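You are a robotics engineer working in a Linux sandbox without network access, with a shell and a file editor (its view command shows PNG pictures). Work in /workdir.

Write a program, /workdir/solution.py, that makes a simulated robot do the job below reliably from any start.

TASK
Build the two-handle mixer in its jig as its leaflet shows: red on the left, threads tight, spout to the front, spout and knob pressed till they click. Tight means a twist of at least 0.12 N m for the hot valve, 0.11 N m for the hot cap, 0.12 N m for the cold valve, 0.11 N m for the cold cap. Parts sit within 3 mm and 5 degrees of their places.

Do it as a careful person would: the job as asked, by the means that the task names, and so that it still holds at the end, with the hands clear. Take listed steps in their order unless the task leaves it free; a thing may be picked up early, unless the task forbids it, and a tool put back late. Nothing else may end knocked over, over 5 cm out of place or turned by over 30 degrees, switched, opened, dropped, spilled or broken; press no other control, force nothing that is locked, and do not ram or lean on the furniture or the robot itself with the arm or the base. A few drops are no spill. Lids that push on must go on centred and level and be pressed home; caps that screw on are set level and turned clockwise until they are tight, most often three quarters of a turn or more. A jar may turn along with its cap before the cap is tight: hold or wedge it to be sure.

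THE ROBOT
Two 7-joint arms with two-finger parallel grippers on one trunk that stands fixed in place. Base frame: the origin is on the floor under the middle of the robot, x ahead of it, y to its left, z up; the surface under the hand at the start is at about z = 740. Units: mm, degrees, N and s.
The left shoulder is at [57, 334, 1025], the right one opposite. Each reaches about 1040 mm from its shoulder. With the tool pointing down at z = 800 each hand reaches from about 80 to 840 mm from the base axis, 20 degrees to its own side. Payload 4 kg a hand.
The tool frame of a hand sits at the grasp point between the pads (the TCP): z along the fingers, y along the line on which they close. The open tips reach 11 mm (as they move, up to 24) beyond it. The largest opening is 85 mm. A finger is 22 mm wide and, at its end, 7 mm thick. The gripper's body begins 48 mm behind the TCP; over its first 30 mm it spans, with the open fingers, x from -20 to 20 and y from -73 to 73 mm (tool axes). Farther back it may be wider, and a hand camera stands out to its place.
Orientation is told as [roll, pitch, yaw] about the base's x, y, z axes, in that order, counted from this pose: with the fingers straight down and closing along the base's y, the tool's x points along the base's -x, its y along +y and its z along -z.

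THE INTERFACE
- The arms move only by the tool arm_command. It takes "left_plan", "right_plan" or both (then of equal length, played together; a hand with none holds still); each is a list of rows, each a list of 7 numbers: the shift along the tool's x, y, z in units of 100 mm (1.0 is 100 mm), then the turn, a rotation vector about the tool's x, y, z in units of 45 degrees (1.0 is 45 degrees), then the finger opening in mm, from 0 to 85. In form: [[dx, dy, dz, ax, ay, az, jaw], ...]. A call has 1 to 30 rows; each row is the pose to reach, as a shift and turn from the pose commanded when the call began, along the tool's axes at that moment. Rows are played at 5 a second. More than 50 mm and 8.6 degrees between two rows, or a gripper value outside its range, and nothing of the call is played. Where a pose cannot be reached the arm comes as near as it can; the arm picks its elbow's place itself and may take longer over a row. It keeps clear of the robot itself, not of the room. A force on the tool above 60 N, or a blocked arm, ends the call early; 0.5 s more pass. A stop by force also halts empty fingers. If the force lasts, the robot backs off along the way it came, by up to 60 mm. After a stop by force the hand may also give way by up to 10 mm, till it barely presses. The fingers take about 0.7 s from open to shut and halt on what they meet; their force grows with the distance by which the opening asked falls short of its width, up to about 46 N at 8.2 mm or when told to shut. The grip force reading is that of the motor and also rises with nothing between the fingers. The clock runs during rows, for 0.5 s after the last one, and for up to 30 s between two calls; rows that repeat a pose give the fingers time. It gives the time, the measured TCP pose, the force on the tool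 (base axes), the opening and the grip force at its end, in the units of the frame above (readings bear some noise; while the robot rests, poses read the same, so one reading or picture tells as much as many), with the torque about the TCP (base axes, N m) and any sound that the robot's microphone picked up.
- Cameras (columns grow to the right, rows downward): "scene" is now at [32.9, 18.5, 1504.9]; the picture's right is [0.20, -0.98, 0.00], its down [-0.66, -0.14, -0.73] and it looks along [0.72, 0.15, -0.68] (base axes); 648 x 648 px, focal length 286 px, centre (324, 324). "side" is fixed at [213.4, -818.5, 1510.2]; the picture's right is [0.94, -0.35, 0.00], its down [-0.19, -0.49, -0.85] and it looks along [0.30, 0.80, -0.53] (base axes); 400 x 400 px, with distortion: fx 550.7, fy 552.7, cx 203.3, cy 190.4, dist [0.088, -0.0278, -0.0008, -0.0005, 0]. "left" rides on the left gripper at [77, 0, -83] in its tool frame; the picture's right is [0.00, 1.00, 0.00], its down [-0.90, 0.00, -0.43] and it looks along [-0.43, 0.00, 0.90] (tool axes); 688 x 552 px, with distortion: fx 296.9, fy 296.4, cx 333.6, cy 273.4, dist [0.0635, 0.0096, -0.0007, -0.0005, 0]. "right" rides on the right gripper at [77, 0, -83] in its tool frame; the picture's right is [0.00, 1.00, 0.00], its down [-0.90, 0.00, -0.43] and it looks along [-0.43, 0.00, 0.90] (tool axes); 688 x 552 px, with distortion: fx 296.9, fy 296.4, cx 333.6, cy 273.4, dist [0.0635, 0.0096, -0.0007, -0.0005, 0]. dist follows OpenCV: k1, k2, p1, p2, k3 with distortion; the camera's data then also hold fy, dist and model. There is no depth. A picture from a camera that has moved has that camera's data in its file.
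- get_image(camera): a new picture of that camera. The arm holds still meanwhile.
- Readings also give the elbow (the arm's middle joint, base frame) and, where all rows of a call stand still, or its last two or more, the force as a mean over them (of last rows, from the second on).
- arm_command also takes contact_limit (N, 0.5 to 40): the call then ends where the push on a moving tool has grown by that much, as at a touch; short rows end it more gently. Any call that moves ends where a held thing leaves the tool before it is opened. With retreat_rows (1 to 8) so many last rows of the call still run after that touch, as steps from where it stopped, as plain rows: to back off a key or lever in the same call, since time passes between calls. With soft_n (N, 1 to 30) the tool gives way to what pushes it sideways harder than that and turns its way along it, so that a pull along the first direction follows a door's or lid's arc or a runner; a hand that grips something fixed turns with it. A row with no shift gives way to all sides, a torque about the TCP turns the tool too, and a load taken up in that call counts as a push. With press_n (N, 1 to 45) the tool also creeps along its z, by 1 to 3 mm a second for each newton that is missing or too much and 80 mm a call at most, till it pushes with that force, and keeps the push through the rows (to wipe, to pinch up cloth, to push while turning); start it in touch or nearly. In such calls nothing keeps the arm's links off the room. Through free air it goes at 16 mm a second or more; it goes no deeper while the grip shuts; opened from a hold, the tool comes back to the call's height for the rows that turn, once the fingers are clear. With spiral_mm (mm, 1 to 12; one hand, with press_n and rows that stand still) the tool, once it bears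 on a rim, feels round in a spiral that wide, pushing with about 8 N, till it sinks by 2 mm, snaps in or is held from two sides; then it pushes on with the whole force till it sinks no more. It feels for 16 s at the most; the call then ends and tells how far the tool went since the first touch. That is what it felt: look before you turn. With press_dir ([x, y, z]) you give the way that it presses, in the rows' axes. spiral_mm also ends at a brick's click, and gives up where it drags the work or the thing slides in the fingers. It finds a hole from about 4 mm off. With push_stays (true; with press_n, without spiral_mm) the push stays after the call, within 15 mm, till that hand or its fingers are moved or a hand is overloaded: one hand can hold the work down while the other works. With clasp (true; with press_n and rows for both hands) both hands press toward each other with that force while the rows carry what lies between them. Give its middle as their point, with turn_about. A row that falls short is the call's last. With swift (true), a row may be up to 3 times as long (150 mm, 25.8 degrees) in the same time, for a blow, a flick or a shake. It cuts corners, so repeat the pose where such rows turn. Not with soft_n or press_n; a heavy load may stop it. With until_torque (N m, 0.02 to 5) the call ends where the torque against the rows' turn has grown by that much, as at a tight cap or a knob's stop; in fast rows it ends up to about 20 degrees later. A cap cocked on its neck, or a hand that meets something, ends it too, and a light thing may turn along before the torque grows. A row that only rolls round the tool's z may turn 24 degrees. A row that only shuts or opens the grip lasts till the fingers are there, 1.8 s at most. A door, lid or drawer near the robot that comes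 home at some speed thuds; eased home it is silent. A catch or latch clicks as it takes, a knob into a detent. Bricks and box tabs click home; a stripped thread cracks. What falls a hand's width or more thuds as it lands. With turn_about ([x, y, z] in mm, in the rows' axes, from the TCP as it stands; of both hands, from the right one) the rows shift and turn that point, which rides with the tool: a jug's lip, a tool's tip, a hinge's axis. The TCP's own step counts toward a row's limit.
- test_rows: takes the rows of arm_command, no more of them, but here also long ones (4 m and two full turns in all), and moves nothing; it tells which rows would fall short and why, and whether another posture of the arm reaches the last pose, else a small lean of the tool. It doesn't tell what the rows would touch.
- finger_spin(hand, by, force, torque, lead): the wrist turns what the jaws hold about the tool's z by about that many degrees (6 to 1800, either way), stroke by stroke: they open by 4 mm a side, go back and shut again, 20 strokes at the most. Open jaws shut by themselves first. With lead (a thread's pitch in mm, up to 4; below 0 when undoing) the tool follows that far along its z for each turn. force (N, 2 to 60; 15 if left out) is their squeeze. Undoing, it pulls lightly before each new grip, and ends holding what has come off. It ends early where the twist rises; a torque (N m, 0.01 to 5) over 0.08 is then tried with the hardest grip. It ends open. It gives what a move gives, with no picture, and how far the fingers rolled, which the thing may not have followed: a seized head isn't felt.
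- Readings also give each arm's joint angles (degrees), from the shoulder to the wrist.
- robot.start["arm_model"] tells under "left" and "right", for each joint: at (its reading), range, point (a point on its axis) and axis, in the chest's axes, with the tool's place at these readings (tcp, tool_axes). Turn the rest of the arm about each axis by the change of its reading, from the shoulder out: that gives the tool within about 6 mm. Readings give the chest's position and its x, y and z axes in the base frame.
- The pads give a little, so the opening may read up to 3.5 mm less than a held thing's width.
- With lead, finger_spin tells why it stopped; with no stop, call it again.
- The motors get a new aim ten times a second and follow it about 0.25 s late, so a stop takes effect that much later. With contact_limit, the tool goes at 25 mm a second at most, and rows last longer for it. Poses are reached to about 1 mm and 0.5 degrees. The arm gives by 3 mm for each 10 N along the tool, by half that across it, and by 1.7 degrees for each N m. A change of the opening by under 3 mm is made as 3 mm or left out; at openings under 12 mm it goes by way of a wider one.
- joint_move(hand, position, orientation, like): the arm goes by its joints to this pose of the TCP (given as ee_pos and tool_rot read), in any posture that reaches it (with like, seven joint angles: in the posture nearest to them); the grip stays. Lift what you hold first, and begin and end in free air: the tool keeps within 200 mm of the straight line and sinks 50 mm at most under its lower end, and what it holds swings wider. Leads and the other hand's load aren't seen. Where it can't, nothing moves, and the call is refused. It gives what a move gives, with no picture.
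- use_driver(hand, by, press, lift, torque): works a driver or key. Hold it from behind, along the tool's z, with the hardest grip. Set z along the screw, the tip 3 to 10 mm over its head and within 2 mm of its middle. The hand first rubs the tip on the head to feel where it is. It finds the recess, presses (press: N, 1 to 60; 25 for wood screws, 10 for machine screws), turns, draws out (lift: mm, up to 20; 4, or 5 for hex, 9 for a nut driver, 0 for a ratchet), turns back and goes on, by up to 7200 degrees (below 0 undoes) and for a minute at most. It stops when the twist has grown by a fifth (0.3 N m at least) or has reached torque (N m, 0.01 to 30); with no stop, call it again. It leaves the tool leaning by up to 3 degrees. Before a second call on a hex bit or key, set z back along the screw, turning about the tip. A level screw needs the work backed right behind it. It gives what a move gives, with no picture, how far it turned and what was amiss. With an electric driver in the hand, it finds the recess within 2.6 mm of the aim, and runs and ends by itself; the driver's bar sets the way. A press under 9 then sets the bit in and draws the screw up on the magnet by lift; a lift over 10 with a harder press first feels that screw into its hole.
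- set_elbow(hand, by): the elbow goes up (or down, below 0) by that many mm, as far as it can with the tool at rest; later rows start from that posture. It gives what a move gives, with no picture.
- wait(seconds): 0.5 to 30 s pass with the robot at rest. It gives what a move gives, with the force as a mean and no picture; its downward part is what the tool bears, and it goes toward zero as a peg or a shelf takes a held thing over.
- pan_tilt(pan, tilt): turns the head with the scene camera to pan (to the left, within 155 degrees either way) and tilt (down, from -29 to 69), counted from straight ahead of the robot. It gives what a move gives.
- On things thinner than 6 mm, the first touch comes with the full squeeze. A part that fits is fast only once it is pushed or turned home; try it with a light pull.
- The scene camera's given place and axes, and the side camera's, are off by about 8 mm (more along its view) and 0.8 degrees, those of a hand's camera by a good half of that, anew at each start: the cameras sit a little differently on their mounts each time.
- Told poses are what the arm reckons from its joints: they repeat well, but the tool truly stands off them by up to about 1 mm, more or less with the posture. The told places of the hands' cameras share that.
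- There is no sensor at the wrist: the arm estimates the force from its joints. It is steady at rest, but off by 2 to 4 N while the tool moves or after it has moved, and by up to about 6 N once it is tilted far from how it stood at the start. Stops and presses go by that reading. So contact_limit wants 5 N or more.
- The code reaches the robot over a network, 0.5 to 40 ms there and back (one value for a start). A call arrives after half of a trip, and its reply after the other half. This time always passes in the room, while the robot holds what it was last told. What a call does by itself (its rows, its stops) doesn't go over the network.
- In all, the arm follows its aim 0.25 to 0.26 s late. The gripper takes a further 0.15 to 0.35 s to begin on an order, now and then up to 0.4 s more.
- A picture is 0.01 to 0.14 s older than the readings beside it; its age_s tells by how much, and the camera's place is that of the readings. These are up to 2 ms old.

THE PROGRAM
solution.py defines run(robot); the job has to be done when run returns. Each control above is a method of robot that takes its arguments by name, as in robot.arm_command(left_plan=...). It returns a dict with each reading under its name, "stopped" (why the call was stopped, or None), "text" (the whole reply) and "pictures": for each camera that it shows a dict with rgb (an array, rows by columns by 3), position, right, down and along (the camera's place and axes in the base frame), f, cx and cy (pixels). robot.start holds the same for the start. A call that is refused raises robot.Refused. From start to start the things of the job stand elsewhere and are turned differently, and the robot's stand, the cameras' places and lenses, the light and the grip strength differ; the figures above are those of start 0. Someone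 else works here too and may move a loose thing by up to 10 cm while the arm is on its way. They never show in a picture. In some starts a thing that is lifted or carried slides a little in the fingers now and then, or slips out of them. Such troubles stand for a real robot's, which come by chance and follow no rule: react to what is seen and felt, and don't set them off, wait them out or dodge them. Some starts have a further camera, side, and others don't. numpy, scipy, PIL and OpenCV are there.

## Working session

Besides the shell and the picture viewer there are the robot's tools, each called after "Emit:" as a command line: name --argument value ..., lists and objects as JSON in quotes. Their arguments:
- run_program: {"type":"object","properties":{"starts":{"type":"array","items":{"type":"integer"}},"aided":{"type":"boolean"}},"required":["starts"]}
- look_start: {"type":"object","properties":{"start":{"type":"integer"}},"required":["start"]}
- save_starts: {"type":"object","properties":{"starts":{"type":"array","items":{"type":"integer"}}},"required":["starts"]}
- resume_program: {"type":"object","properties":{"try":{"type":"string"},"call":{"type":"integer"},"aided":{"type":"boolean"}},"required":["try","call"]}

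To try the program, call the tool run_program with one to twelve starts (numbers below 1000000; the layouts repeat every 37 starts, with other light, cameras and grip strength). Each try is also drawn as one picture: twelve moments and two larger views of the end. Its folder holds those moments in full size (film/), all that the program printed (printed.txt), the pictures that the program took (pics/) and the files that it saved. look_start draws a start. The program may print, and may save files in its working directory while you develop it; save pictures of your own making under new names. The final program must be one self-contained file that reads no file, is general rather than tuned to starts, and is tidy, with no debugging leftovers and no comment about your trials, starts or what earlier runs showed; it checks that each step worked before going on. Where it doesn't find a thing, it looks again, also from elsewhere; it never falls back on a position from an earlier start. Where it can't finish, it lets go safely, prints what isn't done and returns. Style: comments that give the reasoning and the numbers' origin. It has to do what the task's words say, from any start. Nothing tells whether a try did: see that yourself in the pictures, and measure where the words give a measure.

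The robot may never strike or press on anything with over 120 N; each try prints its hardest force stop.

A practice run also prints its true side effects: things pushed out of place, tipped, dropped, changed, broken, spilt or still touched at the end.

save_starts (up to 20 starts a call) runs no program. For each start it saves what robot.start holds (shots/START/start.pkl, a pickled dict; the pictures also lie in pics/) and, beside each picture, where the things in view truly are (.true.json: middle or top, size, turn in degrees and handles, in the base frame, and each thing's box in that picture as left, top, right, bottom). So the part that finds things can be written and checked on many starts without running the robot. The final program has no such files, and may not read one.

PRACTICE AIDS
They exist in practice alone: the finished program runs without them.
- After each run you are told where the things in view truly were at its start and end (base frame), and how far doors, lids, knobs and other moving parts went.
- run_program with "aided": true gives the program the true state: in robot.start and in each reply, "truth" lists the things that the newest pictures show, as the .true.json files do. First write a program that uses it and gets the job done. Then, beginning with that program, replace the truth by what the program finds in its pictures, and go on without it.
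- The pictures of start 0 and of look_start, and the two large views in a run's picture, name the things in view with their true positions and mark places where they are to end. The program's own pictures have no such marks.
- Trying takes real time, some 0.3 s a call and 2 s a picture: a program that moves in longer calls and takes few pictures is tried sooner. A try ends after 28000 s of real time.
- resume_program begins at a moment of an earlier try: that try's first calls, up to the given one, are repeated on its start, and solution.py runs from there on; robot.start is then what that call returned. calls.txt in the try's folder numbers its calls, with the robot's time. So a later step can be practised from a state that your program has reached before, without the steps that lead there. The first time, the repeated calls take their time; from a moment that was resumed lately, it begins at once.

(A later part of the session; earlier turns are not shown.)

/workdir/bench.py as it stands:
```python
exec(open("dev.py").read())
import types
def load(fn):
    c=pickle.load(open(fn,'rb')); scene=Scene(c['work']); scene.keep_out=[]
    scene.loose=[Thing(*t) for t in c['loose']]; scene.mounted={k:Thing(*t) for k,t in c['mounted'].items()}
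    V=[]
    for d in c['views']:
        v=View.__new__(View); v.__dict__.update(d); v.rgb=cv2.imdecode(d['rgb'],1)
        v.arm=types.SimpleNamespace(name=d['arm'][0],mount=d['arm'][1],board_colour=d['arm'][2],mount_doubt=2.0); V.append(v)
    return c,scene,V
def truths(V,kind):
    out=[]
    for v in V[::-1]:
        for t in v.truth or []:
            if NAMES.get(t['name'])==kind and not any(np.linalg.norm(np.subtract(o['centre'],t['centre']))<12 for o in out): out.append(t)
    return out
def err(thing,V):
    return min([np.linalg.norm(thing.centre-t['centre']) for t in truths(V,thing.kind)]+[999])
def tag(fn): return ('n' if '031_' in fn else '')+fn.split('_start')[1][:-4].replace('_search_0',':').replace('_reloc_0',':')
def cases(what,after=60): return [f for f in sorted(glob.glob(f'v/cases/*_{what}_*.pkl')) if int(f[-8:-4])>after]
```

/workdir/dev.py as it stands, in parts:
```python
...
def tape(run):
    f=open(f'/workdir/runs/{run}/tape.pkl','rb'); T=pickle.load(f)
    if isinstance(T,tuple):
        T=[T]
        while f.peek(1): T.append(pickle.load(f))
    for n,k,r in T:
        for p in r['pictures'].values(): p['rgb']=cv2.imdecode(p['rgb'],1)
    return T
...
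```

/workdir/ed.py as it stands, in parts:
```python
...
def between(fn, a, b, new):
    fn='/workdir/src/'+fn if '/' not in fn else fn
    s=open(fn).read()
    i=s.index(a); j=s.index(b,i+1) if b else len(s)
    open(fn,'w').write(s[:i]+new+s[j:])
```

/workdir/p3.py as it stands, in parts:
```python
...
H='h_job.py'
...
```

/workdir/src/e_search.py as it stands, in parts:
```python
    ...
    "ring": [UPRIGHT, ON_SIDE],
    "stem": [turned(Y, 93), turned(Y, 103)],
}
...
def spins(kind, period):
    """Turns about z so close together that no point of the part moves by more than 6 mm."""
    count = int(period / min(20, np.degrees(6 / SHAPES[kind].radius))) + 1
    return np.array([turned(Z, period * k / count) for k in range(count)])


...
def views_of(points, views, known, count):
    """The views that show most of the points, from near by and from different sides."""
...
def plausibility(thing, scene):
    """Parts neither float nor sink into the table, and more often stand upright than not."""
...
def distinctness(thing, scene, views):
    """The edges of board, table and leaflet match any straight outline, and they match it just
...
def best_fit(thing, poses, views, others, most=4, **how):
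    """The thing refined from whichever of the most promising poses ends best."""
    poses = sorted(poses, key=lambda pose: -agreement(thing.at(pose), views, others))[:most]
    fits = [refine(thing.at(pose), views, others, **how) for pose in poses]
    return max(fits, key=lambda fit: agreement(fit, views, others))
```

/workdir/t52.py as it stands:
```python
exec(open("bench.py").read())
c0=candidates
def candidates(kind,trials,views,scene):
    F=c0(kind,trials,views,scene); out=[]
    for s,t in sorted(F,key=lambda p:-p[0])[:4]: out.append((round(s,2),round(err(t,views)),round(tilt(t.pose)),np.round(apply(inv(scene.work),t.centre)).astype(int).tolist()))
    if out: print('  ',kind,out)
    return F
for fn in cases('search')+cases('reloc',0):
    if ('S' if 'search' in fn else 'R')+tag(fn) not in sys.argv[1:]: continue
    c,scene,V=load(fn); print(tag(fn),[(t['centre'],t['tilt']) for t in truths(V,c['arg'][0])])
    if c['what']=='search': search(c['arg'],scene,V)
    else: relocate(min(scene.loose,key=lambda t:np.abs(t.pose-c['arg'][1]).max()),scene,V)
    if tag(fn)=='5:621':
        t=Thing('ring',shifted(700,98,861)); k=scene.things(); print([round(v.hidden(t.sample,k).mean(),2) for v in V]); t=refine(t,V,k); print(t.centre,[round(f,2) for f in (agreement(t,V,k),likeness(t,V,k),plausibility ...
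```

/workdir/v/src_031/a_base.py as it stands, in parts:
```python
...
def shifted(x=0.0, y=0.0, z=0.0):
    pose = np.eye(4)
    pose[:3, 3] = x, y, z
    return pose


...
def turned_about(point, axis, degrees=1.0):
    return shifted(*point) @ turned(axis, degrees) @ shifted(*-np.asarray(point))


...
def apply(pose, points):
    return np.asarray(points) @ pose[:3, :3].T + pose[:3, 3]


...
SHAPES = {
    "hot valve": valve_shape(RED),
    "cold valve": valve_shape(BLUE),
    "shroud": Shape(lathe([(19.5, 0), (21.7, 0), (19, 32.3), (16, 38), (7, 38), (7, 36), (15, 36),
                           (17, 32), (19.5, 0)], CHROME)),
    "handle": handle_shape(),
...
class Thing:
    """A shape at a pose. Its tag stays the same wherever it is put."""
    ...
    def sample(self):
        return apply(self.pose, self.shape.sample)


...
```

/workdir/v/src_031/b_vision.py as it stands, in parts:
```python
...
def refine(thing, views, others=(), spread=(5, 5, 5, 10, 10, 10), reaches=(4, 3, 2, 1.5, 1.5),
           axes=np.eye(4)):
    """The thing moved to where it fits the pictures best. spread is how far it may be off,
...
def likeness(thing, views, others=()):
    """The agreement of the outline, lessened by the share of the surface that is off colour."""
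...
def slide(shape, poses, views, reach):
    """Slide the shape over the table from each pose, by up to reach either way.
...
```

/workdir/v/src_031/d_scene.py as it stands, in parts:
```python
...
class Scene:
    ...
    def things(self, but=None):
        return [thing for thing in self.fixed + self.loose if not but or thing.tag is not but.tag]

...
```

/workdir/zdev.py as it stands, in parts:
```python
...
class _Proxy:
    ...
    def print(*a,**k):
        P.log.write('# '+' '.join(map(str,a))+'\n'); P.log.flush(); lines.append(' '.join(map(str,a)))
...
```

View /workdir/v/a.png

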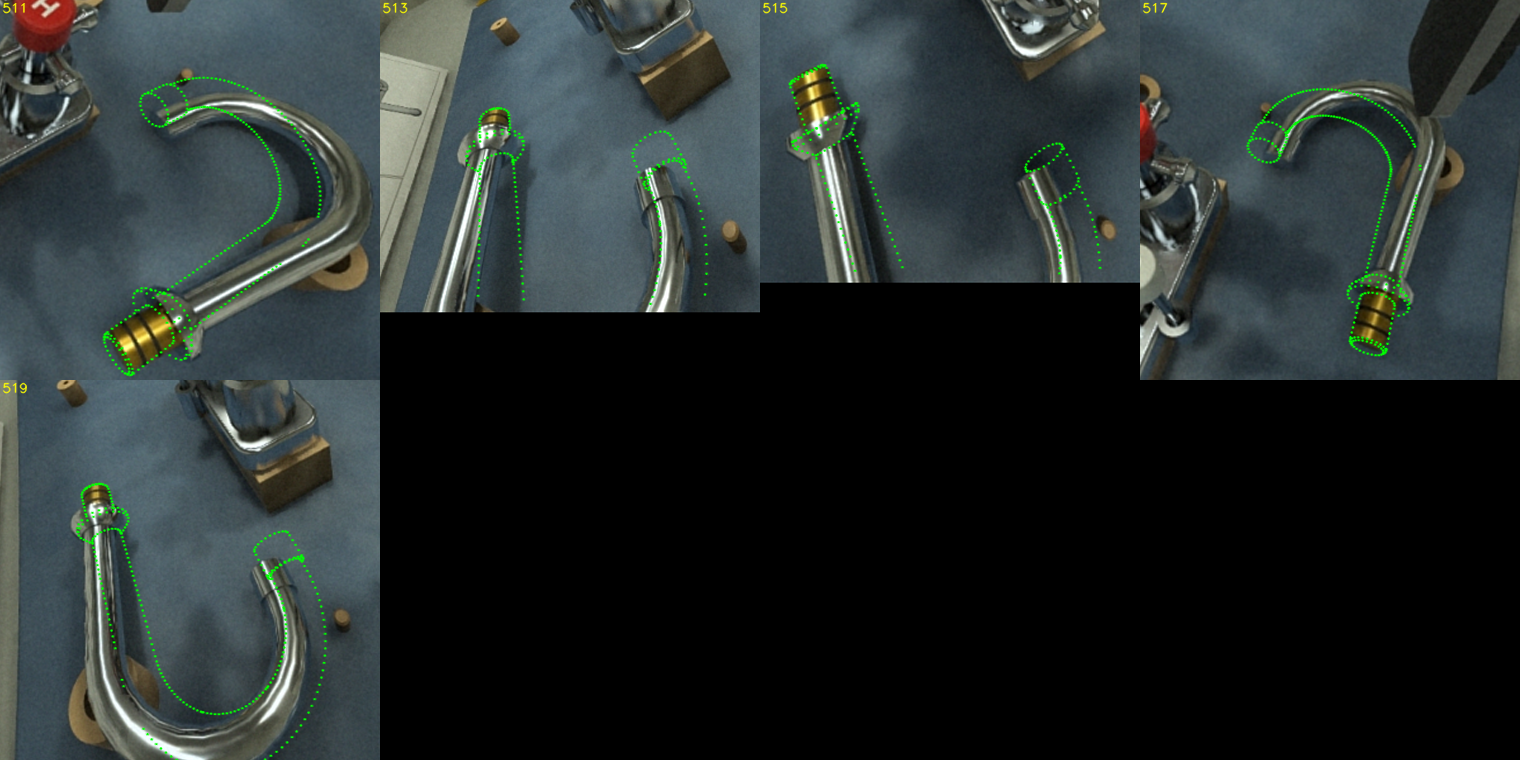

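```bash
cd /workdir && sed -i 's/"stem": \[turned(Y, 93), turned(Y, 103)\],/"stem": [turned(Y, 80), turned(Y, 93), turned(Y, 103)],/' src/e_search.py && cat t51.py && timeout 280 python t52.py Sn8:515 Sn8:519 Sn0:647 Sn0:663 | grep -v ", [0-9], \[1"
```

```text
exec(open("bench.py").read())
sel=sys.argv[1:]
for i,fn in enumerate(cases('search')):
    if (sel[0] in '01' and i%2!=int(sel[0])) or (sel[0] not in '01' and tag(fn) not in sel): continue
    c,scene,V=load(fn); t0=time.time(); n=len(scene.loose); search(c['arg'],scene,V)
    E=[round(err(t,V)) for t in scene.loose[n:]]
    if c['arg'] and (not E or max(E)>3 or 'spout' in c['arg']): print(tag(fn),c['arg'],len(V),[(e,*np.round(apply(inv(scene.work),t.centre)).astype(int),round(tilt(t.pose))) for e,t in zip(E,scene.loose[n:])],[t['centre'] for t in truths(V,c['arg'][0])],f'{time.time()-t0:.0f}s',flush=True)
n0:647 [([344.0, 266.0, 753.0], 93)]
   spout [(0.16, 537, 91, [126, -202, 41]), (0.16, 537, 91, [126, -202, 41]), (0.14, 550, 75, [121, -228, 48]), (0.14, 550, 75, [121, -228, 48])]
n0:663 [([344.0, 266.0, 753.0], 93)]
   spout [(0.26, 470, 69, [161, 129, 45]), (0.15, 470, 75, [161, 130, 43]), (0.13, 516, 78, [208, 90, 25]), (0.13, 516, 78, [208, 90, 25])]
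n8:515 [([690.0, 110.0, 774.0], 87)]
   spout [(0.07, 146, 86, [14, 32, 121]), (0.07, 146, 86, [14, 32, 121]), (0.07, 151, 78, [226, 55, 57]), (0.07, 151, 78, [226, 55, 57])]
n8:519 [([690.0, 110.0, 774.0], 87)]
   spout [(0.09, 151, 73, [33, 11, 124]), (0.09, 151, 73, [33, 11, 124]), (0.09, 7, 101, [92, 105, 19]), (0.09, 7, 101, [92, 105, 19])]
```

```bash
cd /workdir && cat > /tmp/p.py <<'EOF'
from ed import *
e='e_search.py'
between(e,'def candidates(','    # A part that fits only so-so','''def spout_on(stem, views, known):
    """The spout that goes with a stem, of which only the brass spigot is sure."""
    swings = [turned_about(15 * Z, (a, b, 0)) for a in range(-16, 17, 4) for b in range(-16, 17, 4)]
    poses = (stem.pose @ np.array(swings)[:, None] @ spins("spout", 360)).reshape(-1, 4, 4)
    scores, poses = slide(SHAPES["spout"], poses, views, 2)
    return best_fit(Thing("spout", None), poses[np.argsort(-scores)[:20]], views, known,
                    spread=(3, 3, 3, 8, 8, 8))


def candidates(kind, trials, views, scene):
    """The part fitted to the few places where it matches best, with its score there. A trial is
    the name of a shape, its poses round one place of the work frame, and how far to slide them."""
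    known, rough = scene.things(), []

    def rating(thing, near):
        return (likeness(thing, near, known) * plausibility(thing, scene)
                * distinctness(thing, scene, near))

    for name, poses, reach in trials:
        shape, poses = SHAPES[name], scene.work @ poses
        near = views_of(np.vstack([apply(pose, shape.sample[k::8]) for k, pose in enumerate(
            poses[np.linspace(0, len(poses) - 1, 8).astype(int)])]), views, known, 3)
        if len(near) > 1:
            scores, poses = slide(shape, poses, near, reach)
            rough += [(scores[k], Thing(kind, poses[k], shape), near) for k in np.argsort(-scores)[:3]]
    tried, found = [], []
    for score, thing, near in sorted(rough, key=lambda entry: -entry[0]):
        close = [other for other in tried if np.linalg.norm(other.centre - thing.centre) < 15]
        if score > 0.1 and len(tried) < (4 if kind == "spout" else 24) and len(close) < 3:
            tried.append(thing)
            near = views_of(thing.sample, views, known, 4) or near
            thing = refine(thing, near, known, (3, 3, 2, 8, 8, 8))
            if thing.shape is SHAPES["stem"]:
                thing = spout_on(thing, near, known)
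            elif thing.shape is SHAPES["lying rod"]:  # only its ends tell where along it lies
                ways = (thing.pose, thing.pose @ turned_about(thing.shape.centre, X, 180))
                thing = best_fit(thing, [way @ shifted(z=slid) for way in ways for slid in range(-9, 10)],
                                 near, known, spread=(2, 2, 2, 2, 2, 2), reaches=(2, 1.5))
            found.append((rating(thing, near), thing, near))
''')
EOF
PYTHONPATH=. python /tmp/p.py; L=$(python - <<'EOF'
exec(open('bench.py').read())
print(' '.join(tag(f) for f in cases('search') if 'spout' in pickle.load(open(f,'rb'))['arg']))
EOF
); echo $L; set -- $L; timeout 550 python t51.py ${@:1:$#/2} > /tmp/a.txt & timeout 550 python t51.py ${@:$#/2+1} > /tmp/b.txt; wait; cat /tmp/a.txt /tmp/b.txt
```

```text
10:491 10:495 10:499 32:591 32:595 32:599 3:570 3:574 3:578 n0:647 n0:651 n0:663 n8:515 n8:519 n8:524
10:491 ['spout'] 3 [(2, 234, 62, 42, 105)] [[883.0, 165.0, 793.0]] 12s
10:495 ['spout'] 5 [(4, 237, 64, 40, 106)] [[883.0, 165.0, 793.0]] 14s
10:499 ['spout'] 7 [(4, 237, 64, 40, 106)] [[883.0, 165.0, 793.0]] 15s
32:591 ['spout'] 3 [(3, 230, 83, 43, 99)] [[929.0, 84.0, 793.0]] 10s
32:595 ['spout'] 5 [(3, 231, 83, 42, 98)] [[929.0, 84.0, 793.0]] 13s
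32:599 ['spout'] 7 [(3, 231, 83, 42, 98)] [[929.0, 84.0, 793.0]] 15s
3:570 ['spout'] 3 [] [[634.0, 119.0, 788.0]] 11s
3:574 ['spout'] 5 [(3, -14, 69, 38, 95)] [[634.0, 119.0, 788.0]] 18s
3:578 ['spout'] 7 [(3, -14, 68, 38, 94)] [[634.0, 119.0, 788.0]] 16s
n0:647 ['spout'] 3 [] [[344.0, 266.0, 753.0]] 7s
n0:651 ['spout'] 5 [] [[344.0, 266.0, 753.0]] 9s
n0:663 ['spout'] 3 [] [[344.0, 266.0, 753.0]] 8s
n8:515 ['spout'] 3 [(2, 90, 108, 23, 87)] [[690.0, 110.0, 774.0]] 8s
n8:519 ['spout'] 5 [(1, 91, 110, 24, 89)] [[690.0, 110.0, 774.0]] 13s
n8:524 ['spout'] 7 [(2, 90, 108, 23, 86)] [[690.0, 110.0, 774.0]] 16s
```

```bash
cd /workdir && n=$(grep -n "hot cap: the left arm stopped" runs/031_start1/log.txt | cut -d: -f1); sed -n "$((n-16)),$((n+40))p" runs/031_start1/log.txt | cut -c1-215 | grep -v get_i | sed 's/ w[0-9]* / /; s/arm_c/c/; s/ T[-0-9.]* / /'
```

```text
#   lower 0.1
344 t752.6 L c1  [629.0,55.3,876.0] [-174.3,89.6,-4.5] F[-3.6,-5.0,1.0] g47.5 q[19,73,-27,120,-16,-109,22] e[443,208,1148] 
345 t753.8 L c3  [589.0,62.0,875.5] [-175.5,89.6,-5.7] F[-3.8,-6.1,1.5] g47.5 q[20,76,-29,126,-18,-117,21] e[444,195,1133] 
# measure hot cap 3.2 0.72 off [0. 0.] yaw -1.3 [648.7   1.2]
# screw hot cap left 290 0
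347 t755.5 L c3  [595.7,61.1,882.5] [55.7,73.2,-133.1] F[-2.8,-3.6,1.3] g33.5 q[13,69,-39,128,-22,-105,16] e[443,246,1177] 
348 t756.7 L c3  [601.9,59.6,889.0] [53.8,57.1,-131.7] F[-1.0,-3.2,0.8] g33.5 q[6,65,-51,127,-29,-92,12] e[438,299,1208] 
349 t757.8 L c3  [608.0,59.3,895.4] [50.3,41.4,-128.7] F[-1.8,-2.2,2.1] g33.5 q[-1,61,-61,122,-42,-80,11] e[427,344,1231] 
350 t758.9 L c3  [614.8,57.7,901.9] [46.0,26.5,-123.3] F[-1.0,-3.3,1.1] g33.5 q[-6,60,-70,115,-56,-71,12] e[418,374,1242] 
351 t762.6 L c16  [648.7,52.0,936.3] [-0.1,0.0,-61.3] F[0.5,0.6,-1.0] g33.5 q[8,68,-77,40,-115,-99,13] e[444,284,1192] 
353 t763.5 L c1  [650.4,52.2,917.7] [0.0,0.0,-61.3] F[-1.0,0.2,-0.5] g33.5 q[8,69,-76,42,-114,-97,12] e[448,289,1184] 
354 t765.0 L c3 {'contact_limit': 8.0} [649.6,52.4,895.6] [0.0,0.0,-61.3] F[-1.5,0.7,-0.4] g33.5 q[7,70,-76,45,-114,-94,11] e[452,295,1174] 
355 t766.2 L c1  [649.6,52.2,896.7] [-0.1,0.0,-61.3] F[-1.6,-0.4,-0.6] g23.2 q[7,70,-76,45,-114,-95,11] e[452,295,1175] 
356 t771.9 L c30 {'until_torque': 0.35} [650.0,51.1,896.2] [0.1,0.2,131.0] F[-0.7,-3.8,-2.2] g23.5 q[7,80,-105,45,-86,-108,176] e[472,291,1103] ['left hand out of reach,approached as far as the arm c
# hot cap: the left arm stopped: out of reach
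357 t773.0 L c1  [650.0,53.0,896.4] [0.1,0.2,131.4] F[-1.7,-0.3,-1.5] g37.5 q[7,80,-105,46,-86,-108,175] e[472,293,1103] 
358 t773.9 L c5  [650.2,54.1,902.9] [0.1,0.2,131.4] F[-1.3,-0.8,-0.7] g37.5 q[8,81,-109,45,-83,-110,176] e[472,289,1100] ['left hand out of reach,approached as far as the arm can: row 2 (row 2: joint
359 t777.2 L c13  [338.0,427.9,991.4] [0.1,0.0,-179.8] F[-0.2,-1.5,-1.6] g37.5 q[-72,60,-119,114,-130,-100,126] e[157,679,1240] 
# unwind left
360 t786.8 L joint {'position': [340.0,430.0,990.0],'orientation': [0,0,180],'like': [-16.3,2.5,3.8,115.1,-0.2,62.5,20.2]} [340.4,430.6,989.9] [0.3,0.1,179.7] F[-0.7,-0.6,-0.6] g37.5 q[-21,3,0,115,0,62,2
# screw hot cap left 290 0
361 t791.0 L c15  [651.5,53.8,933.5] [-0.2,0.3,-61.0] F[-1.2,-0.1,-0.7] g34.3 q[34,55,30,42,-24,88,-134] e[352,140,1261] 
363 t792.1 L c1  [650.1,52.2,918.8] [0.3,0.0,-61.1] F[-2.3,-0.2,-2.3] g34.3 q[35,55,30,45,-24,84,-133] e[348,136,1263] 
364 t793.5 L c3 {'contact_limit': 8.0} [649.9,51.2,896.0] [0.3,0.0,-61.1] F[-0.4,-1.4,-0.3] g34.3 q[35,56,29,48,-24,81,-133] e[349,132,1257] 
365 t794.7 L c1  [649.7,51.1,896.3] [0.3,0.0,-61.1] F[-1.6,-1.6,0.3] g24.0 q[35,56,29,48,-24,81,-133] e[349,132,1258] 
366 t801.2 L c30 {'until_torque': 0.35} [650.2,52.3,895.7] [0.1,0.0,63.3] F[1.3,-0.7,-1.1] g24.0 q[19,56,-18,46,15,80,85] e[391,221,1260] 
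367 t803.1 L c7 {'until_torque': 0.35} [650.5,51.8,895.6] [0.2,-0.1,8.6] F[-2.1,-0.2,-0.5] g24.0 q[16,58,-28,45,24,81,136] e[402,237,1252] 
#   stroke 290  24.0
368 t804.4 L c1  [650.5,51.8,895.5] [0.2,-0.1,8.7] F[-1.8,0.3,-0.7] g34.0 q[16,58,-28,45,24,81,136] e[402,237,1252] 
369 t811.0 L c30  [650.1,52.0,895.1] [0.0,0.0,-115.9] F[-1.4,1.2,-1.2] g34.0 q[32,55,19,47,-16,80,-82] e[358,152,1263] 
370 t812.9 L c7  [650.6,52.1,895.8] [0.2,0.0,-61.5] F[-1.3,-0.1,-1.1] g34.0 q[35,56,29,47,-24,81,-132] e[350,132,1257] 
371 t814.0 L c1  [650.2,51.8,895.9] [0.1,0.0,-61.5] F[-2.5,0.1,-0.7] g24.0 q[35,56,29,47,-24,81,-132] e[350,132,1257] 
372 t820.5 L c30 {'until_torque': 0.35} [650.1,52.1,895.3] [0.0,0.0,63.3] F[0.2,-0.8,-0.4] g24.0 q[19,56,-18,46,15,80,85] e[391,221,1261] 
373 t823.0 L c7 {'until_torque': 0.35} [650.2,51.7,895.4] [0.3,-0.1,20.5] F[-1.2,-0.1,-1.0] g24.0 q[17,57,-26,45,22,81,124] e[400,233,1254] ['stopped in row 6 (left hand): the torque grew by the amou
#   stroke 568 stopped 24.0
374 t823.9 L c2 {'until_torque': 0.35} [650.2,51.7,895.3] [0.2,0.0,8.8] F[-1.7,0.6,2.3] g24.0 q[16,58,-28,46,24,81,135] e[402,238,1252] 
#   stroke 580  24.0
375 t825.0 L c1  [649.9,51.9,895.0] [0.2,0.0,8.8] F[-1.5,-0.4,-0.3] g34.0 q[16,58,-28,46,24,81,135] e[402,238,1253] 
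376 t831.6 L c30  [649.7,51.5,894.9] [0.2,-0.1,-116.0] F[-0.6,0.1,-0.8] g34.0 q[31,55,17,48,-15,79,-82] e[358,156,1265] 
377 t833.6 L c7  [649.7,52.0,894.6] [-0.1,-0.2,-61.3] F[-0.7,0.7,-0.7] g34.0 q[35,56,28,48,-23,80,-133] e[351,136,1259] 
378 t834.7 L c1  [649.7,51.9,894.5] [-0.1,-0.2,-61.2] F[0.0,0.7,-0.4] g24.0 q[35,56,28,48,-23,80,-133] e[351,136,1259] 
379 t842.0 L c30 {'until_torque': 0.35} [650.1,51.8,893.8] [0.3,-0.1,63.5] F[0.5,-1.0,-1.1] g24.0 q[19,57,-19,45,16,80,84] e[393,222,1258] 
380 t844.0 L c7 {'until_torque': 0.35} [650.0,51.9,893.7] [0.2,0.1,8.9] F[-1.3,-1.7,0.1] g24.0 q[16,58,-29,46,24,81,135] e[403,239,1250] 
#   stroke 870  24.0
381 t845.1 L c1  [650.0,52.0,893.5] [0.0,0.2,8.9] F[-1.1,-1.0,-0.2] g34.0 q[16,58,-29,46,24,81,135] e[403,240,1251] 
382 t851.6 L c30  [649.3,51.9,894.1] [0.2,-0.2,-116.0] F[-1.5,-0.9,-1.9] g34.0 q[31,55,16,48,-14,79,-82] e[359,157,1266] 
383 t853.5 L c7  [649.8,51.4,893.7] [0.0,0.1,-61.2] F[-1.4,-0.7,-1.6] g34.0 q[34,56,27,47,-22,81,-134] e[352,136,1258] 
384 t854.9 L c1  [649.7,51.7,894.0] [0.0,0.0,-61.2] F[-2.2,-0.2,-1.0] g24.0 q[34,56,27,47,-22,80,-134] e[352,137,1258] 
385 t859.0 L c30 {'until_torque': 0.35} [650.2,51.7,893.9] [0.0,0.1,-161.0] F[-2.1,0.4,-0.2] g23.5 q[28,55,9,47,-7,78,-41] e[366,172,1266] ['stopped in row 14 (left hand): the torque grew by the amo
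#   stroke 970 stopped 23.5
386 t859.9 L c24 {'until_torque': 0.35} [650.1,51.6,893.9] [-0.1,0.1,-164.4] F[-0.6,0.5,-1.2] g24.0 q[28,55,8,47,-7,78,-38] e[367,173,1266] ['stopped in row 2 (left hand): the torque grew by the amo
#   stroke 973 stopped 24.0
387 t861.0 L c24 {'until_torque': 0.35} [650.1,51.6,893.9] [-0.1,0.1,-174.2] F[-1.2,-1.1,-0.9] g24.0 q[27,55,6,47,-5,78,-29] e[368,176,1267] ['stopped in row 3 (left hand): the torque grew by the am
#   stroke 983 stopped 24.0
```

```bash
cd /workdir && grep -A14 -B3 "hot cap isn't tight" runs/031_start1/log.txt | grep "^#" | cut -c1-120; echo; grep -h -B8 "is askew" runs/031_start[12]/log.txt | grep "^#" | cut -c1-140; echo; grep -h "^# measure .* handle" runs/031_start*/log.txt | awk '{print $3,$5,$6,$(NF-2)}' | tr '\n' ';'; echo; grep -h "^# measure .* cap" runs/03[01]_start*/log.txt | awk '{print $5}' | tr '\n' ' '
```

```text
# measure hot cap 1.3 0.7 off [0.1 0.1] yaw 0.0 [650.    1.4]
# hot cap: the hot cap isn't tight
# screw hot cap left 300 0
#   stroke 984 stopped 24.0
#   stroke 992 stopped 23.5
#   stroke 1012 stopped 23.5

# measure cold handle 0.5 0.55 off [ 0. -0.] yaw 10.7 [649.  -0.]
# measure cold handle 0.1 0.54 off [ 0. -0.] yaw 11.6 [649.   -0.2]
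# cold handle: the cold handle is askew
# measure hot handle 1.0 0.47 off [-0. -0.] yaw -5.1 [600.3 150.8]
# measure hot handle 0.5 0.5 off [-0.1 -0. ] yaw -5.5 [600.1 150.7]
# hot handle: the hot handle is askew

hot -0.6 0.49 -2.0;cold 0.8 0.42 [650.5;hot 0.2 0.45 -3.0;cold -0.4 0.47 3.2;hot 1.0 0.48 2.1;cold 0.5 0.55 10.7;cold 0.1 0.54 11.6;cold 0.8 0.53 -3.0;hot -1.1 0.53 -0.1;hot -1.0 0.45 -3.4;cold -0.4 0.38 0.6;hot -1.1 0.46 0.4;cold 0.2 0.53 85.2;cold 0.4 0.37 -0.2;hot 1.0 0.47 -5.1;hot 0.5 0.5 -5.5;hot 0.3 0.54 -0.4;cold 0.5 0.52 [600.3;hot -0.3 0.42 -2.0;cold -0.3 0.44 -0.9;hot 0.2 0.38 -2.8;cold -0.4 0.51 1.5;hot -0.3 0.52 0.9;cold 0.1 0.42 -1.5;hot -0.2 0.44 0.2;cold 0.1 0.44 -0.3;hot -0.3 0.49 2.2;cold 0.7 0.49 0.2;
3.4 4.0 3.0 2.7 0.2 -0.0 2.5 2.4 3.0 3.1 0.6 -0.5 3.5 4.1 3.6 3.8 3.3 2.8 2.6 2.4 2.9 0.6 0.4 3.2 1.3 3.2 3.2 2.9 3.1 4.8 3.3 3.1 0.3 0.1 3.8 3.8 3.0 3.1 0.9 0.6 3.4 3.5 
```

```bash
cd /workdir && cat > t61.py <<'EOF'
import pickle,sys,glob,re
def wrap(a,p): return (a+p/2)%p-p/2
for run in sorted(glob.glob('runs/03[01]_start*')) if len(sys.argv)<2 else sorted(glob.glob(f'runs/{sys.argv[1]}_start*')):
    f=open(run+'/tape.pkl','rb'); H={1:[],-1:[]}; n=0; hub=None
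    while f.peek(1):
        name,kw,r=pickle.load(f); T=r.get('truth') or []
        for t in T:
            if t['name']=='tap body': hub=t['centre']
        if name=='get_image' and hub:
          for t in T:
            if t['name']=='cross handle' and 854<t['centre'][2]<858:
                s=1 if t['centre'][1]>hub[1] else -1
                cap=[c for c in T if c['name'].endswith('cap') and abs(c['centre'][1]-t['centre'][1])<5 and c['centre'][2]>870]
                e=(round(wrap(t['yaw'],90)),'' if not cap else 'c' if cap[0]['centre'][2]>875.5 else 'T')
                if not H[s] or H[s][-1][1:]!=e: H[s].append((n,*e))
        n+=1
    log=open(run+'/log.txt').read()
    for s,w in ((1,'hot'),(-1,'cold')):
        m=[round(wrap(float(x),90),1) for x in re.findall(rf'# measure {w} handle .*? yaw (\S+)',log)]
        print(run[5:].replace('_start',':'),w[0],m,' '.join(f'{y}{c}' for n,y,c in H[s]))
EOF
python t61.py
```

```text
030:10 h [0.6] -1 -1c -2T
030:10 c [-0.2] 1 0 0c 0T
030:15 h [-2.7, -2.3] -1 -1c -2T
030:15 c [1.3, -2.5] -1 -2 -1 -1c -1 -1c -2T -1T
030:17 h [2.0] 0 1 1c 0c 0T 1T
030:17 c [9.1, 6.2, -2.1] 9 -4 -4c -4T
030:21 h [-2.3, -4.4] -3 -3c -4T -3T -4T -3T
030:21 c [-5.0, -2.6, 2.3, 1.5, 0.2, 0.3] -1c -2T
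030:3 h [3.8, 1.1] 3 3c 2T 1T
030:3 c [-1.8] -1 -1c -2T -3T
030:32 h [2.3] 2 2c 2T
030:32 c [0.6] 2 1 1c 2c 1T
030:4 h [] 
030:4 c [] 
030:5 h [1.7] 2 2c 1T 2T 1T 2T
030:5 c [-4.1, -1.1] -3 -3c -3T
030:6 h [-3.4] -5 -4 -4c -5T
030:6 c [-5.6, -5.5, 1.8] -7 1 1c 1T
031:0 h [-2.0, -3.0] -4 -4c -4T
031:0 c [1.1, 3.2] 1 1c 1T
031:1 h [2.1] 0 0c 0T
031:1 c [10.7, 11.6, -3.0] 11 -4 -4c -4T
031:11 h [-0.1] -2
031:11 c [] 
031:13 h [-3.4] -5 -5c -5T -4T -5T
031:13 c [0.6] 1 1c 1T
031:14 h [0.4] -2 -1 -1c -2T
031:14 c [-4.8, -0.2] -2 -3 -3c -3T
031:2 h [-5.1, -5.5, -0.4, -2.0] -7 0 0c -1T
031:2 c [-0.5, -0.9] -2 -3 -3c -2c -3T -2T
031:7 h [-2.8] -5 -5c -6T
031:7 c [1.5] 1 1c 1T
031:8 h [0.9, 0.2] -1 -1c -1T
031:8 c [-1.5, -0.3] -2 -2c -1c -2T
031:9 h [2.2] 0 0c -3c -3T
031:9 c [0.2] 0 0c 0T
```

```bash
cd /workdir && cat > t62.py <<'EOF'
import pickle,sys,glob,re
def wrap(a,p): return (a+p/2)%p-p/2
rows=[]
for run in sorted(glob.glob('runs/03[01]_start*')) if len(sys.argv)<2 else sorted(glob.glob(f'runs/{sys.argv[1]}_start*')):
    f=open(run+'/tape.pkl','rb'); T=[]
    while f.peek(1):
        name,kw,r=pickle.load(f); r.pop('pictures'); T.append((name,kw,r))
    L=open(run+'/log.txt').read().split('\n')
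    for i,l in enumerate(L):
        m=re.match(r'# plan (hot|cold) handle True (\w+) .* lean (\d+) (\d+)',l)
        if not m: continue
        j=next(k for k in range(i+1,len(L)) if re.match(r'# (measure|\w+ handle:)',L[k]))
        if 'measure' not in L[j]: continue
        ns=[int(x.split()[0]) for x in L[i:j] if x[:1].isdigit()]; h=m[2]
        def tr(n):
            p=T[n][2][h+'_ee_pos']; c=[t for t in T[n][2].get('truth') or [] if t['name']=='cross handle' and abs(t['centre'][1]-p[1])<30 and abs(t['centre'][0]-p[0])<30]
            return round(wrap(c[0]['yaw']-T[n][2][h+'_tool_rot'][2]-45*0,90)) if c else None
        pics=[n for n in ns if T[n][0]=='get_image']
        gaps=[T[n][2][h+'_finger_gap'] for n in ns if T[n][0]=='arm_command' and T[n][1][h+'_plan'][-1][6]==0]
        last=[n for n in ns if T[n][0]=='arm_command' and T[n][1][h+'_plan'][-1][6]==0][-1]
        print(run[5:].replace('_start',':'),m[1][0],h[0],'lean',m[4],'gap',gaps[0],gaps[-1],'rel',[tr(n) for n in pics],'tool',round(wrap(T[last][2][h+'_tool_rot'][2],90),1),'Tz',T[last][2][h+'_torque'][2],[x[4:14] for x in L[i:j] if x.startswith(('#   lower','#   spiral'))])
EOF
python t62.py
```

```text
Traceback (most recent call last):
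  File "/workdir/t62.py", line 21, in <module>
    print(run[5:].replace('_start',':'),m[1][0],h[0],'lean',m[4],'gap',gaps[0],gaps[-1],'rel',[tr(n) for n in pics],'tool',round(wrap(T[last][2][h+'_tool_rot'][2],90),1),'Tz',T[last][2][h+'_torque'][2],[x[4:14] for x in L[i:j] if x.startswith(('#   lower','#   spiral'))])
                                                                                               ~~^^^
  File "/workdir/t62.py", line 16, in tr
    p=T[n][2][h+'_ee_pos']; c=[t for t in T[n][2].get('truth') or [] if t['name']=='cross handle' and abs(t['centre'][1]-p[1])<30 and abs(t['centre'][0]-p[0])<30]
      ~~~~~~~^^^^^^^^^^^^^
KeyError: 'left_ee_pos'
```

```bash
cd /workdir && sed -i "s/name,kw,r=pickle.load(f); r.pop('pictures'); T.append((name,kw,r))/name,kw,r=pickle.load(f); r.pop('pictures'); T.append((name,kw,{**(T[-1][2] if T else {}),**r}))/" t62.py && python t62.py
```

```text
030:10 h l lean 0 gap 32.0 32.0 rel [-44, 45, 44] tool -44.8 Tz 0.1 ['lower 0.8']
030:10 c r lean 5 gap 32.4 32.4 rel [-45, -45, -44] tool 44.8 Tz 0.21 ['lower 1.4']
030:15 h r lean 15 gap 32.8 32.3 rel [45, -45, 44] tool -44.7 Tz 0.04 ['lower 9.9']
030:15 c l lean 10 gap 31.9 31.9 rel [-44, -45, 44] tool 44.9 Tz 0.03 ['lower 8.1']
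030:17 h l lean 5 gap 32.3 32.3 rel [43, 45, -45] tool 44.6 Tz 0.11 ['lower 1.0']
030:17 c r lean 10 gap 32.8 32.3 rel [41, 45, -36] tool -44.9 Tz 0.29 ['lower 3.8']
030:17 c l lean 10 gap 32.8 32.8 rel [-44, 45, 41] tool 44.7 Tz 0.05 ['lower 1.7']
030:21 h l lean 0 gap 32.0 32.0 rel [-45, -45, 42] tool 44.8 Tz 0.12 ['lower 0.8']
030:21 c r lean 5 gap 32.3 32.0 rel [-44, -45, 43] tool -44.9 Tz 0.13 ['lower 5.2']
030:21 c r lean 5 gap 32.0 32.0 rel [45, 44, -43] tool -44.8 Tz 0.09 ['lower 3.9']
030:21 c r lean 5 gap 32.0 32.0 rel [-44, -45, 44] tool 44.9 Tz -0.05 ['lower 18.9', 'spiral 5.0']
030:3 h l lean 15 gap 32.5 32.5 rel [44, 45, -42] tool -44.9 Tz 0.11 ['lower 9.3']
030:3 c r lean 10 gap 32.5 32.0 rel [43, 45, 44] tool -44.8 Tz -0.2 ['lower 9.9']
030:32 h l lean 5 gap 32.5 32.5 rel [-43, 45, -43] tool 44.8 Tz 0.18 ['lower -0.1']
030:32 c r lean 15 gap 32.8 32.8 rel [44, 45, -43] tool -45.0 Tz 0.03 ['lower 3.0']
030:5 h l lean 5 gap 32.3 32.0 rel [44, 45, -43] tool -44.8 Tz 0.27 ['lower 1.0']
030:5 c r lean 10 gap 32.3 32.3 rel [-44, 45, 42] tool 44.9 Tz -0.03 ['lower 7.5']
030:6 h l lean 0 gap 31.9 31.9 rel [45, -45, 40] tool -45.0 Tz -0.09 ['lower 0.5']
030:6 c r lean 0 gap 31.9 31.9 rel [-45, 45, 38] tool 44.8 Tz 0.1 ['lower 0.3']
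030:6 c r lean 0 gap 31.9 31.9 rel [44, -45, -44] tool -44.8 Tz 0.15 ['lower 5.3']
031:0 h l lean 0 gap 32.0 32.0 rel [-44, -45, 42] tool 44.9 Tz 0.1 ['lower 1.0']
031:0 c l lean 5 gap 32.3 32.3 rel [44, -45, -44] tool 44.9 Tz 0.03 ['lower 18.6', 'spiral 0.5']
031:1 h l lean 0 gap 32.4 32.4 rel [-45, -45, 45] tool -44.9 Tz 0.07 ['lower 1.0']
031:1 c r lean 15 gap 32.7 32.7 rel [-44, 45, -34] tool 44.8 Tz 0.08 ['lower 8.4']
031:1 c r lean 0 gap 32.4 32.4 rel [44, 45, 41] tool 44.7 Tz 0.06 ['lower 0.5']
031:11 h l lean 0 gap 32.0 32.0 rel [-42, -45, 43] tool -44.8 Tz 0.15 ['lower 0.1']
031:13 h l lean 5 gap 32.5 31.9 rel [44, -45, 40] tool 44.9 Tz 0.17 ['lower 8.0']
031:13 c r lean 10 gap 32.5 32.5 rel [44, -45, -44] tool 44.8 Tz 0.08 ['lower 1.2']
031:14 h l lean 5 gap 32.5 32.5 rel [44, 45, 43] tool 44.8 Tz 0.15 ['lower 1.0']
031:14 c r lean 5 gap 32.5 32.5 rel [44, -45, 43] tool -44.8 Tz 0.37 ['lower 2.0']
031:2 h l lean 0 gap 32.0 32.0 rel [44, -45, 38] tool 44.7 Tz -0.09 ['lower 0.1']
031:2 h l lean 0 gap 32.0 32.0 rel [-43, -45, -45] tool -45.0 Tz -0.15 ['lower 0.9']
031:2 c l lean 0 gap 32.0 32.0 rel [44, -45, 43] tool -45.0 Tz 0.02 ['lower 0.6']
031:7 h l lean 0 gap 32.1 32.1 rel [44, -45, 40] tool -45.0 Tz 0.14 ['lower 0.1']
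031:7 c l lean 15 gap 32.4 32.1 rel [44, -45, -44] tool 44.9 Tz 0.1 ['lower 7.3']
031:8 h l lean 0 gap 32.4 32.4 rel [43, -45, 44] tool -45.0 Tz 0.13 ['lower 0.8']
031:8 c r lean 0 gap 32.4 32.0 rel [-43, -45, 43] tool -44.8 Tz 0.1 ['lower 0.3']
031:9 h l lean 0 gap 32.1 32.1 rel [44, -45, -45] tool -44.9 Tz -0.03 ['lower 3.7']
031:9 c r lean 0 gap 32.1 32.1 rel [44, -45, -45] tool -45.0 Tz 0.12 ['lower 0.6']
```

```bash
cd /workdir && n=$(grep -n "plan hot handle" runs/031_start2/log.txt | head -1 | cut -d: -f1); sed -n "$((n+8)),$((n+19))p" runs/031_start2/log.txt | cut -c1-150; grep -n "lower\|plan hot handle" runs/031_start2/log.txt | sed -n 1,12p; sed -n 215,232p runs/031_start2/calls.txt | cut -c1-110
```

```text
283 t631.4 w1015 L arm_c18  [599.8,201.3,911.4] [-0.1,0.0,135.0] F[1.3,-1.8,0.7] T-0.09 g32.0 q[43,50,61,76,-43,78,62] e[305,115,1291] 
284 get_image 'taken'
#   in hand [46.7 46.7] 0 [-0.1 -0.1 -0.2] [ 0.   0.4 -0. ]
285 t632.4 w1017 L arm_c1  [600.3,201.9,907.4] [-0.1,0.0,135.2] F[1.1,-1.9,1.2] T-0.07 g32.0 q[43,50,60,76,-43,77,62] e[306,115,1290] 
286 t634.4 w1021 L arm_c4 {'contact_limit': 8.0} [600.5,201.6,872.5] [0.0,-0.3,134.7] F[-0.3,-2.6,4.7] T-0.09 g32.0 q[42,52,58,78,-44,73,64] e[316,111
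#   lower 0.1
287 t636.1 w1025 L arm_c1  [600.5,201.6,872.6] [0.0,-0.3,134.7] F[0.8,-1.4,-1.0] T-0.08 g65.2 q[42,52,58,78,-44,73,64] e[316,111,1277] 
288 t637.2 w1026 L arm_c3  [600.5,201.3,910.4] [0.0,-0.3,134.7] F[-0.5,-1.2,0.5] T-0.29 g65.2 q[42,50,59,76,-42,77,62] e[306,120,1293] 
289 get_image 'taken'
# measure hot handle 1.0 0.47 off [-0. -0.] yaw -5.1 [600.3 150.8]
290 t639.1 w1028 L arm_c2  [600.5,201.6,929.6] [-0.1,-0.3,121.8] F[0.3,-1.6,-0.2] T-0.26 g85.3 q[41,48,58,74,-39,79,73] e[302,129,1305] 
291 get_image 'taken'
102:#   lower -0.1
171:#   lower 0.7
259:#   lower 17.3
296:#   lower 0.5
322:#   lower 1.2
332:# plan hot handle True left 2.2 [625.  311.6 759.9] 0 lean 0 0
345:#   lower 0.1
362:# plan hot handle True left 3.1 [599.7 202.1 856.2] 0 lean 0 0
375:#   lower 0.9
398:#   lower 0.6
421:#   lower 0.5
515:#   lower 5.1
215 497.7 s arm_command
216 514.8 s arm_command
217 515.5 s arm_command
218 516.6 s arm_command
219 518.1 s arm_command
220 519.2 s arm_command
221 525.9 s arm_command
222 528.0 s arm_command
223 528.0 s get_image
224 530.8 s arm_command
225 530.8 s get_image
226 534.7 s arm_command
227 534.7 s get_image
228 543.9 s arm_command
229 543.9 s get_image
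230 550.3 s arm_command
231 550.3 s get_image
232 553.2 s arm_command
```

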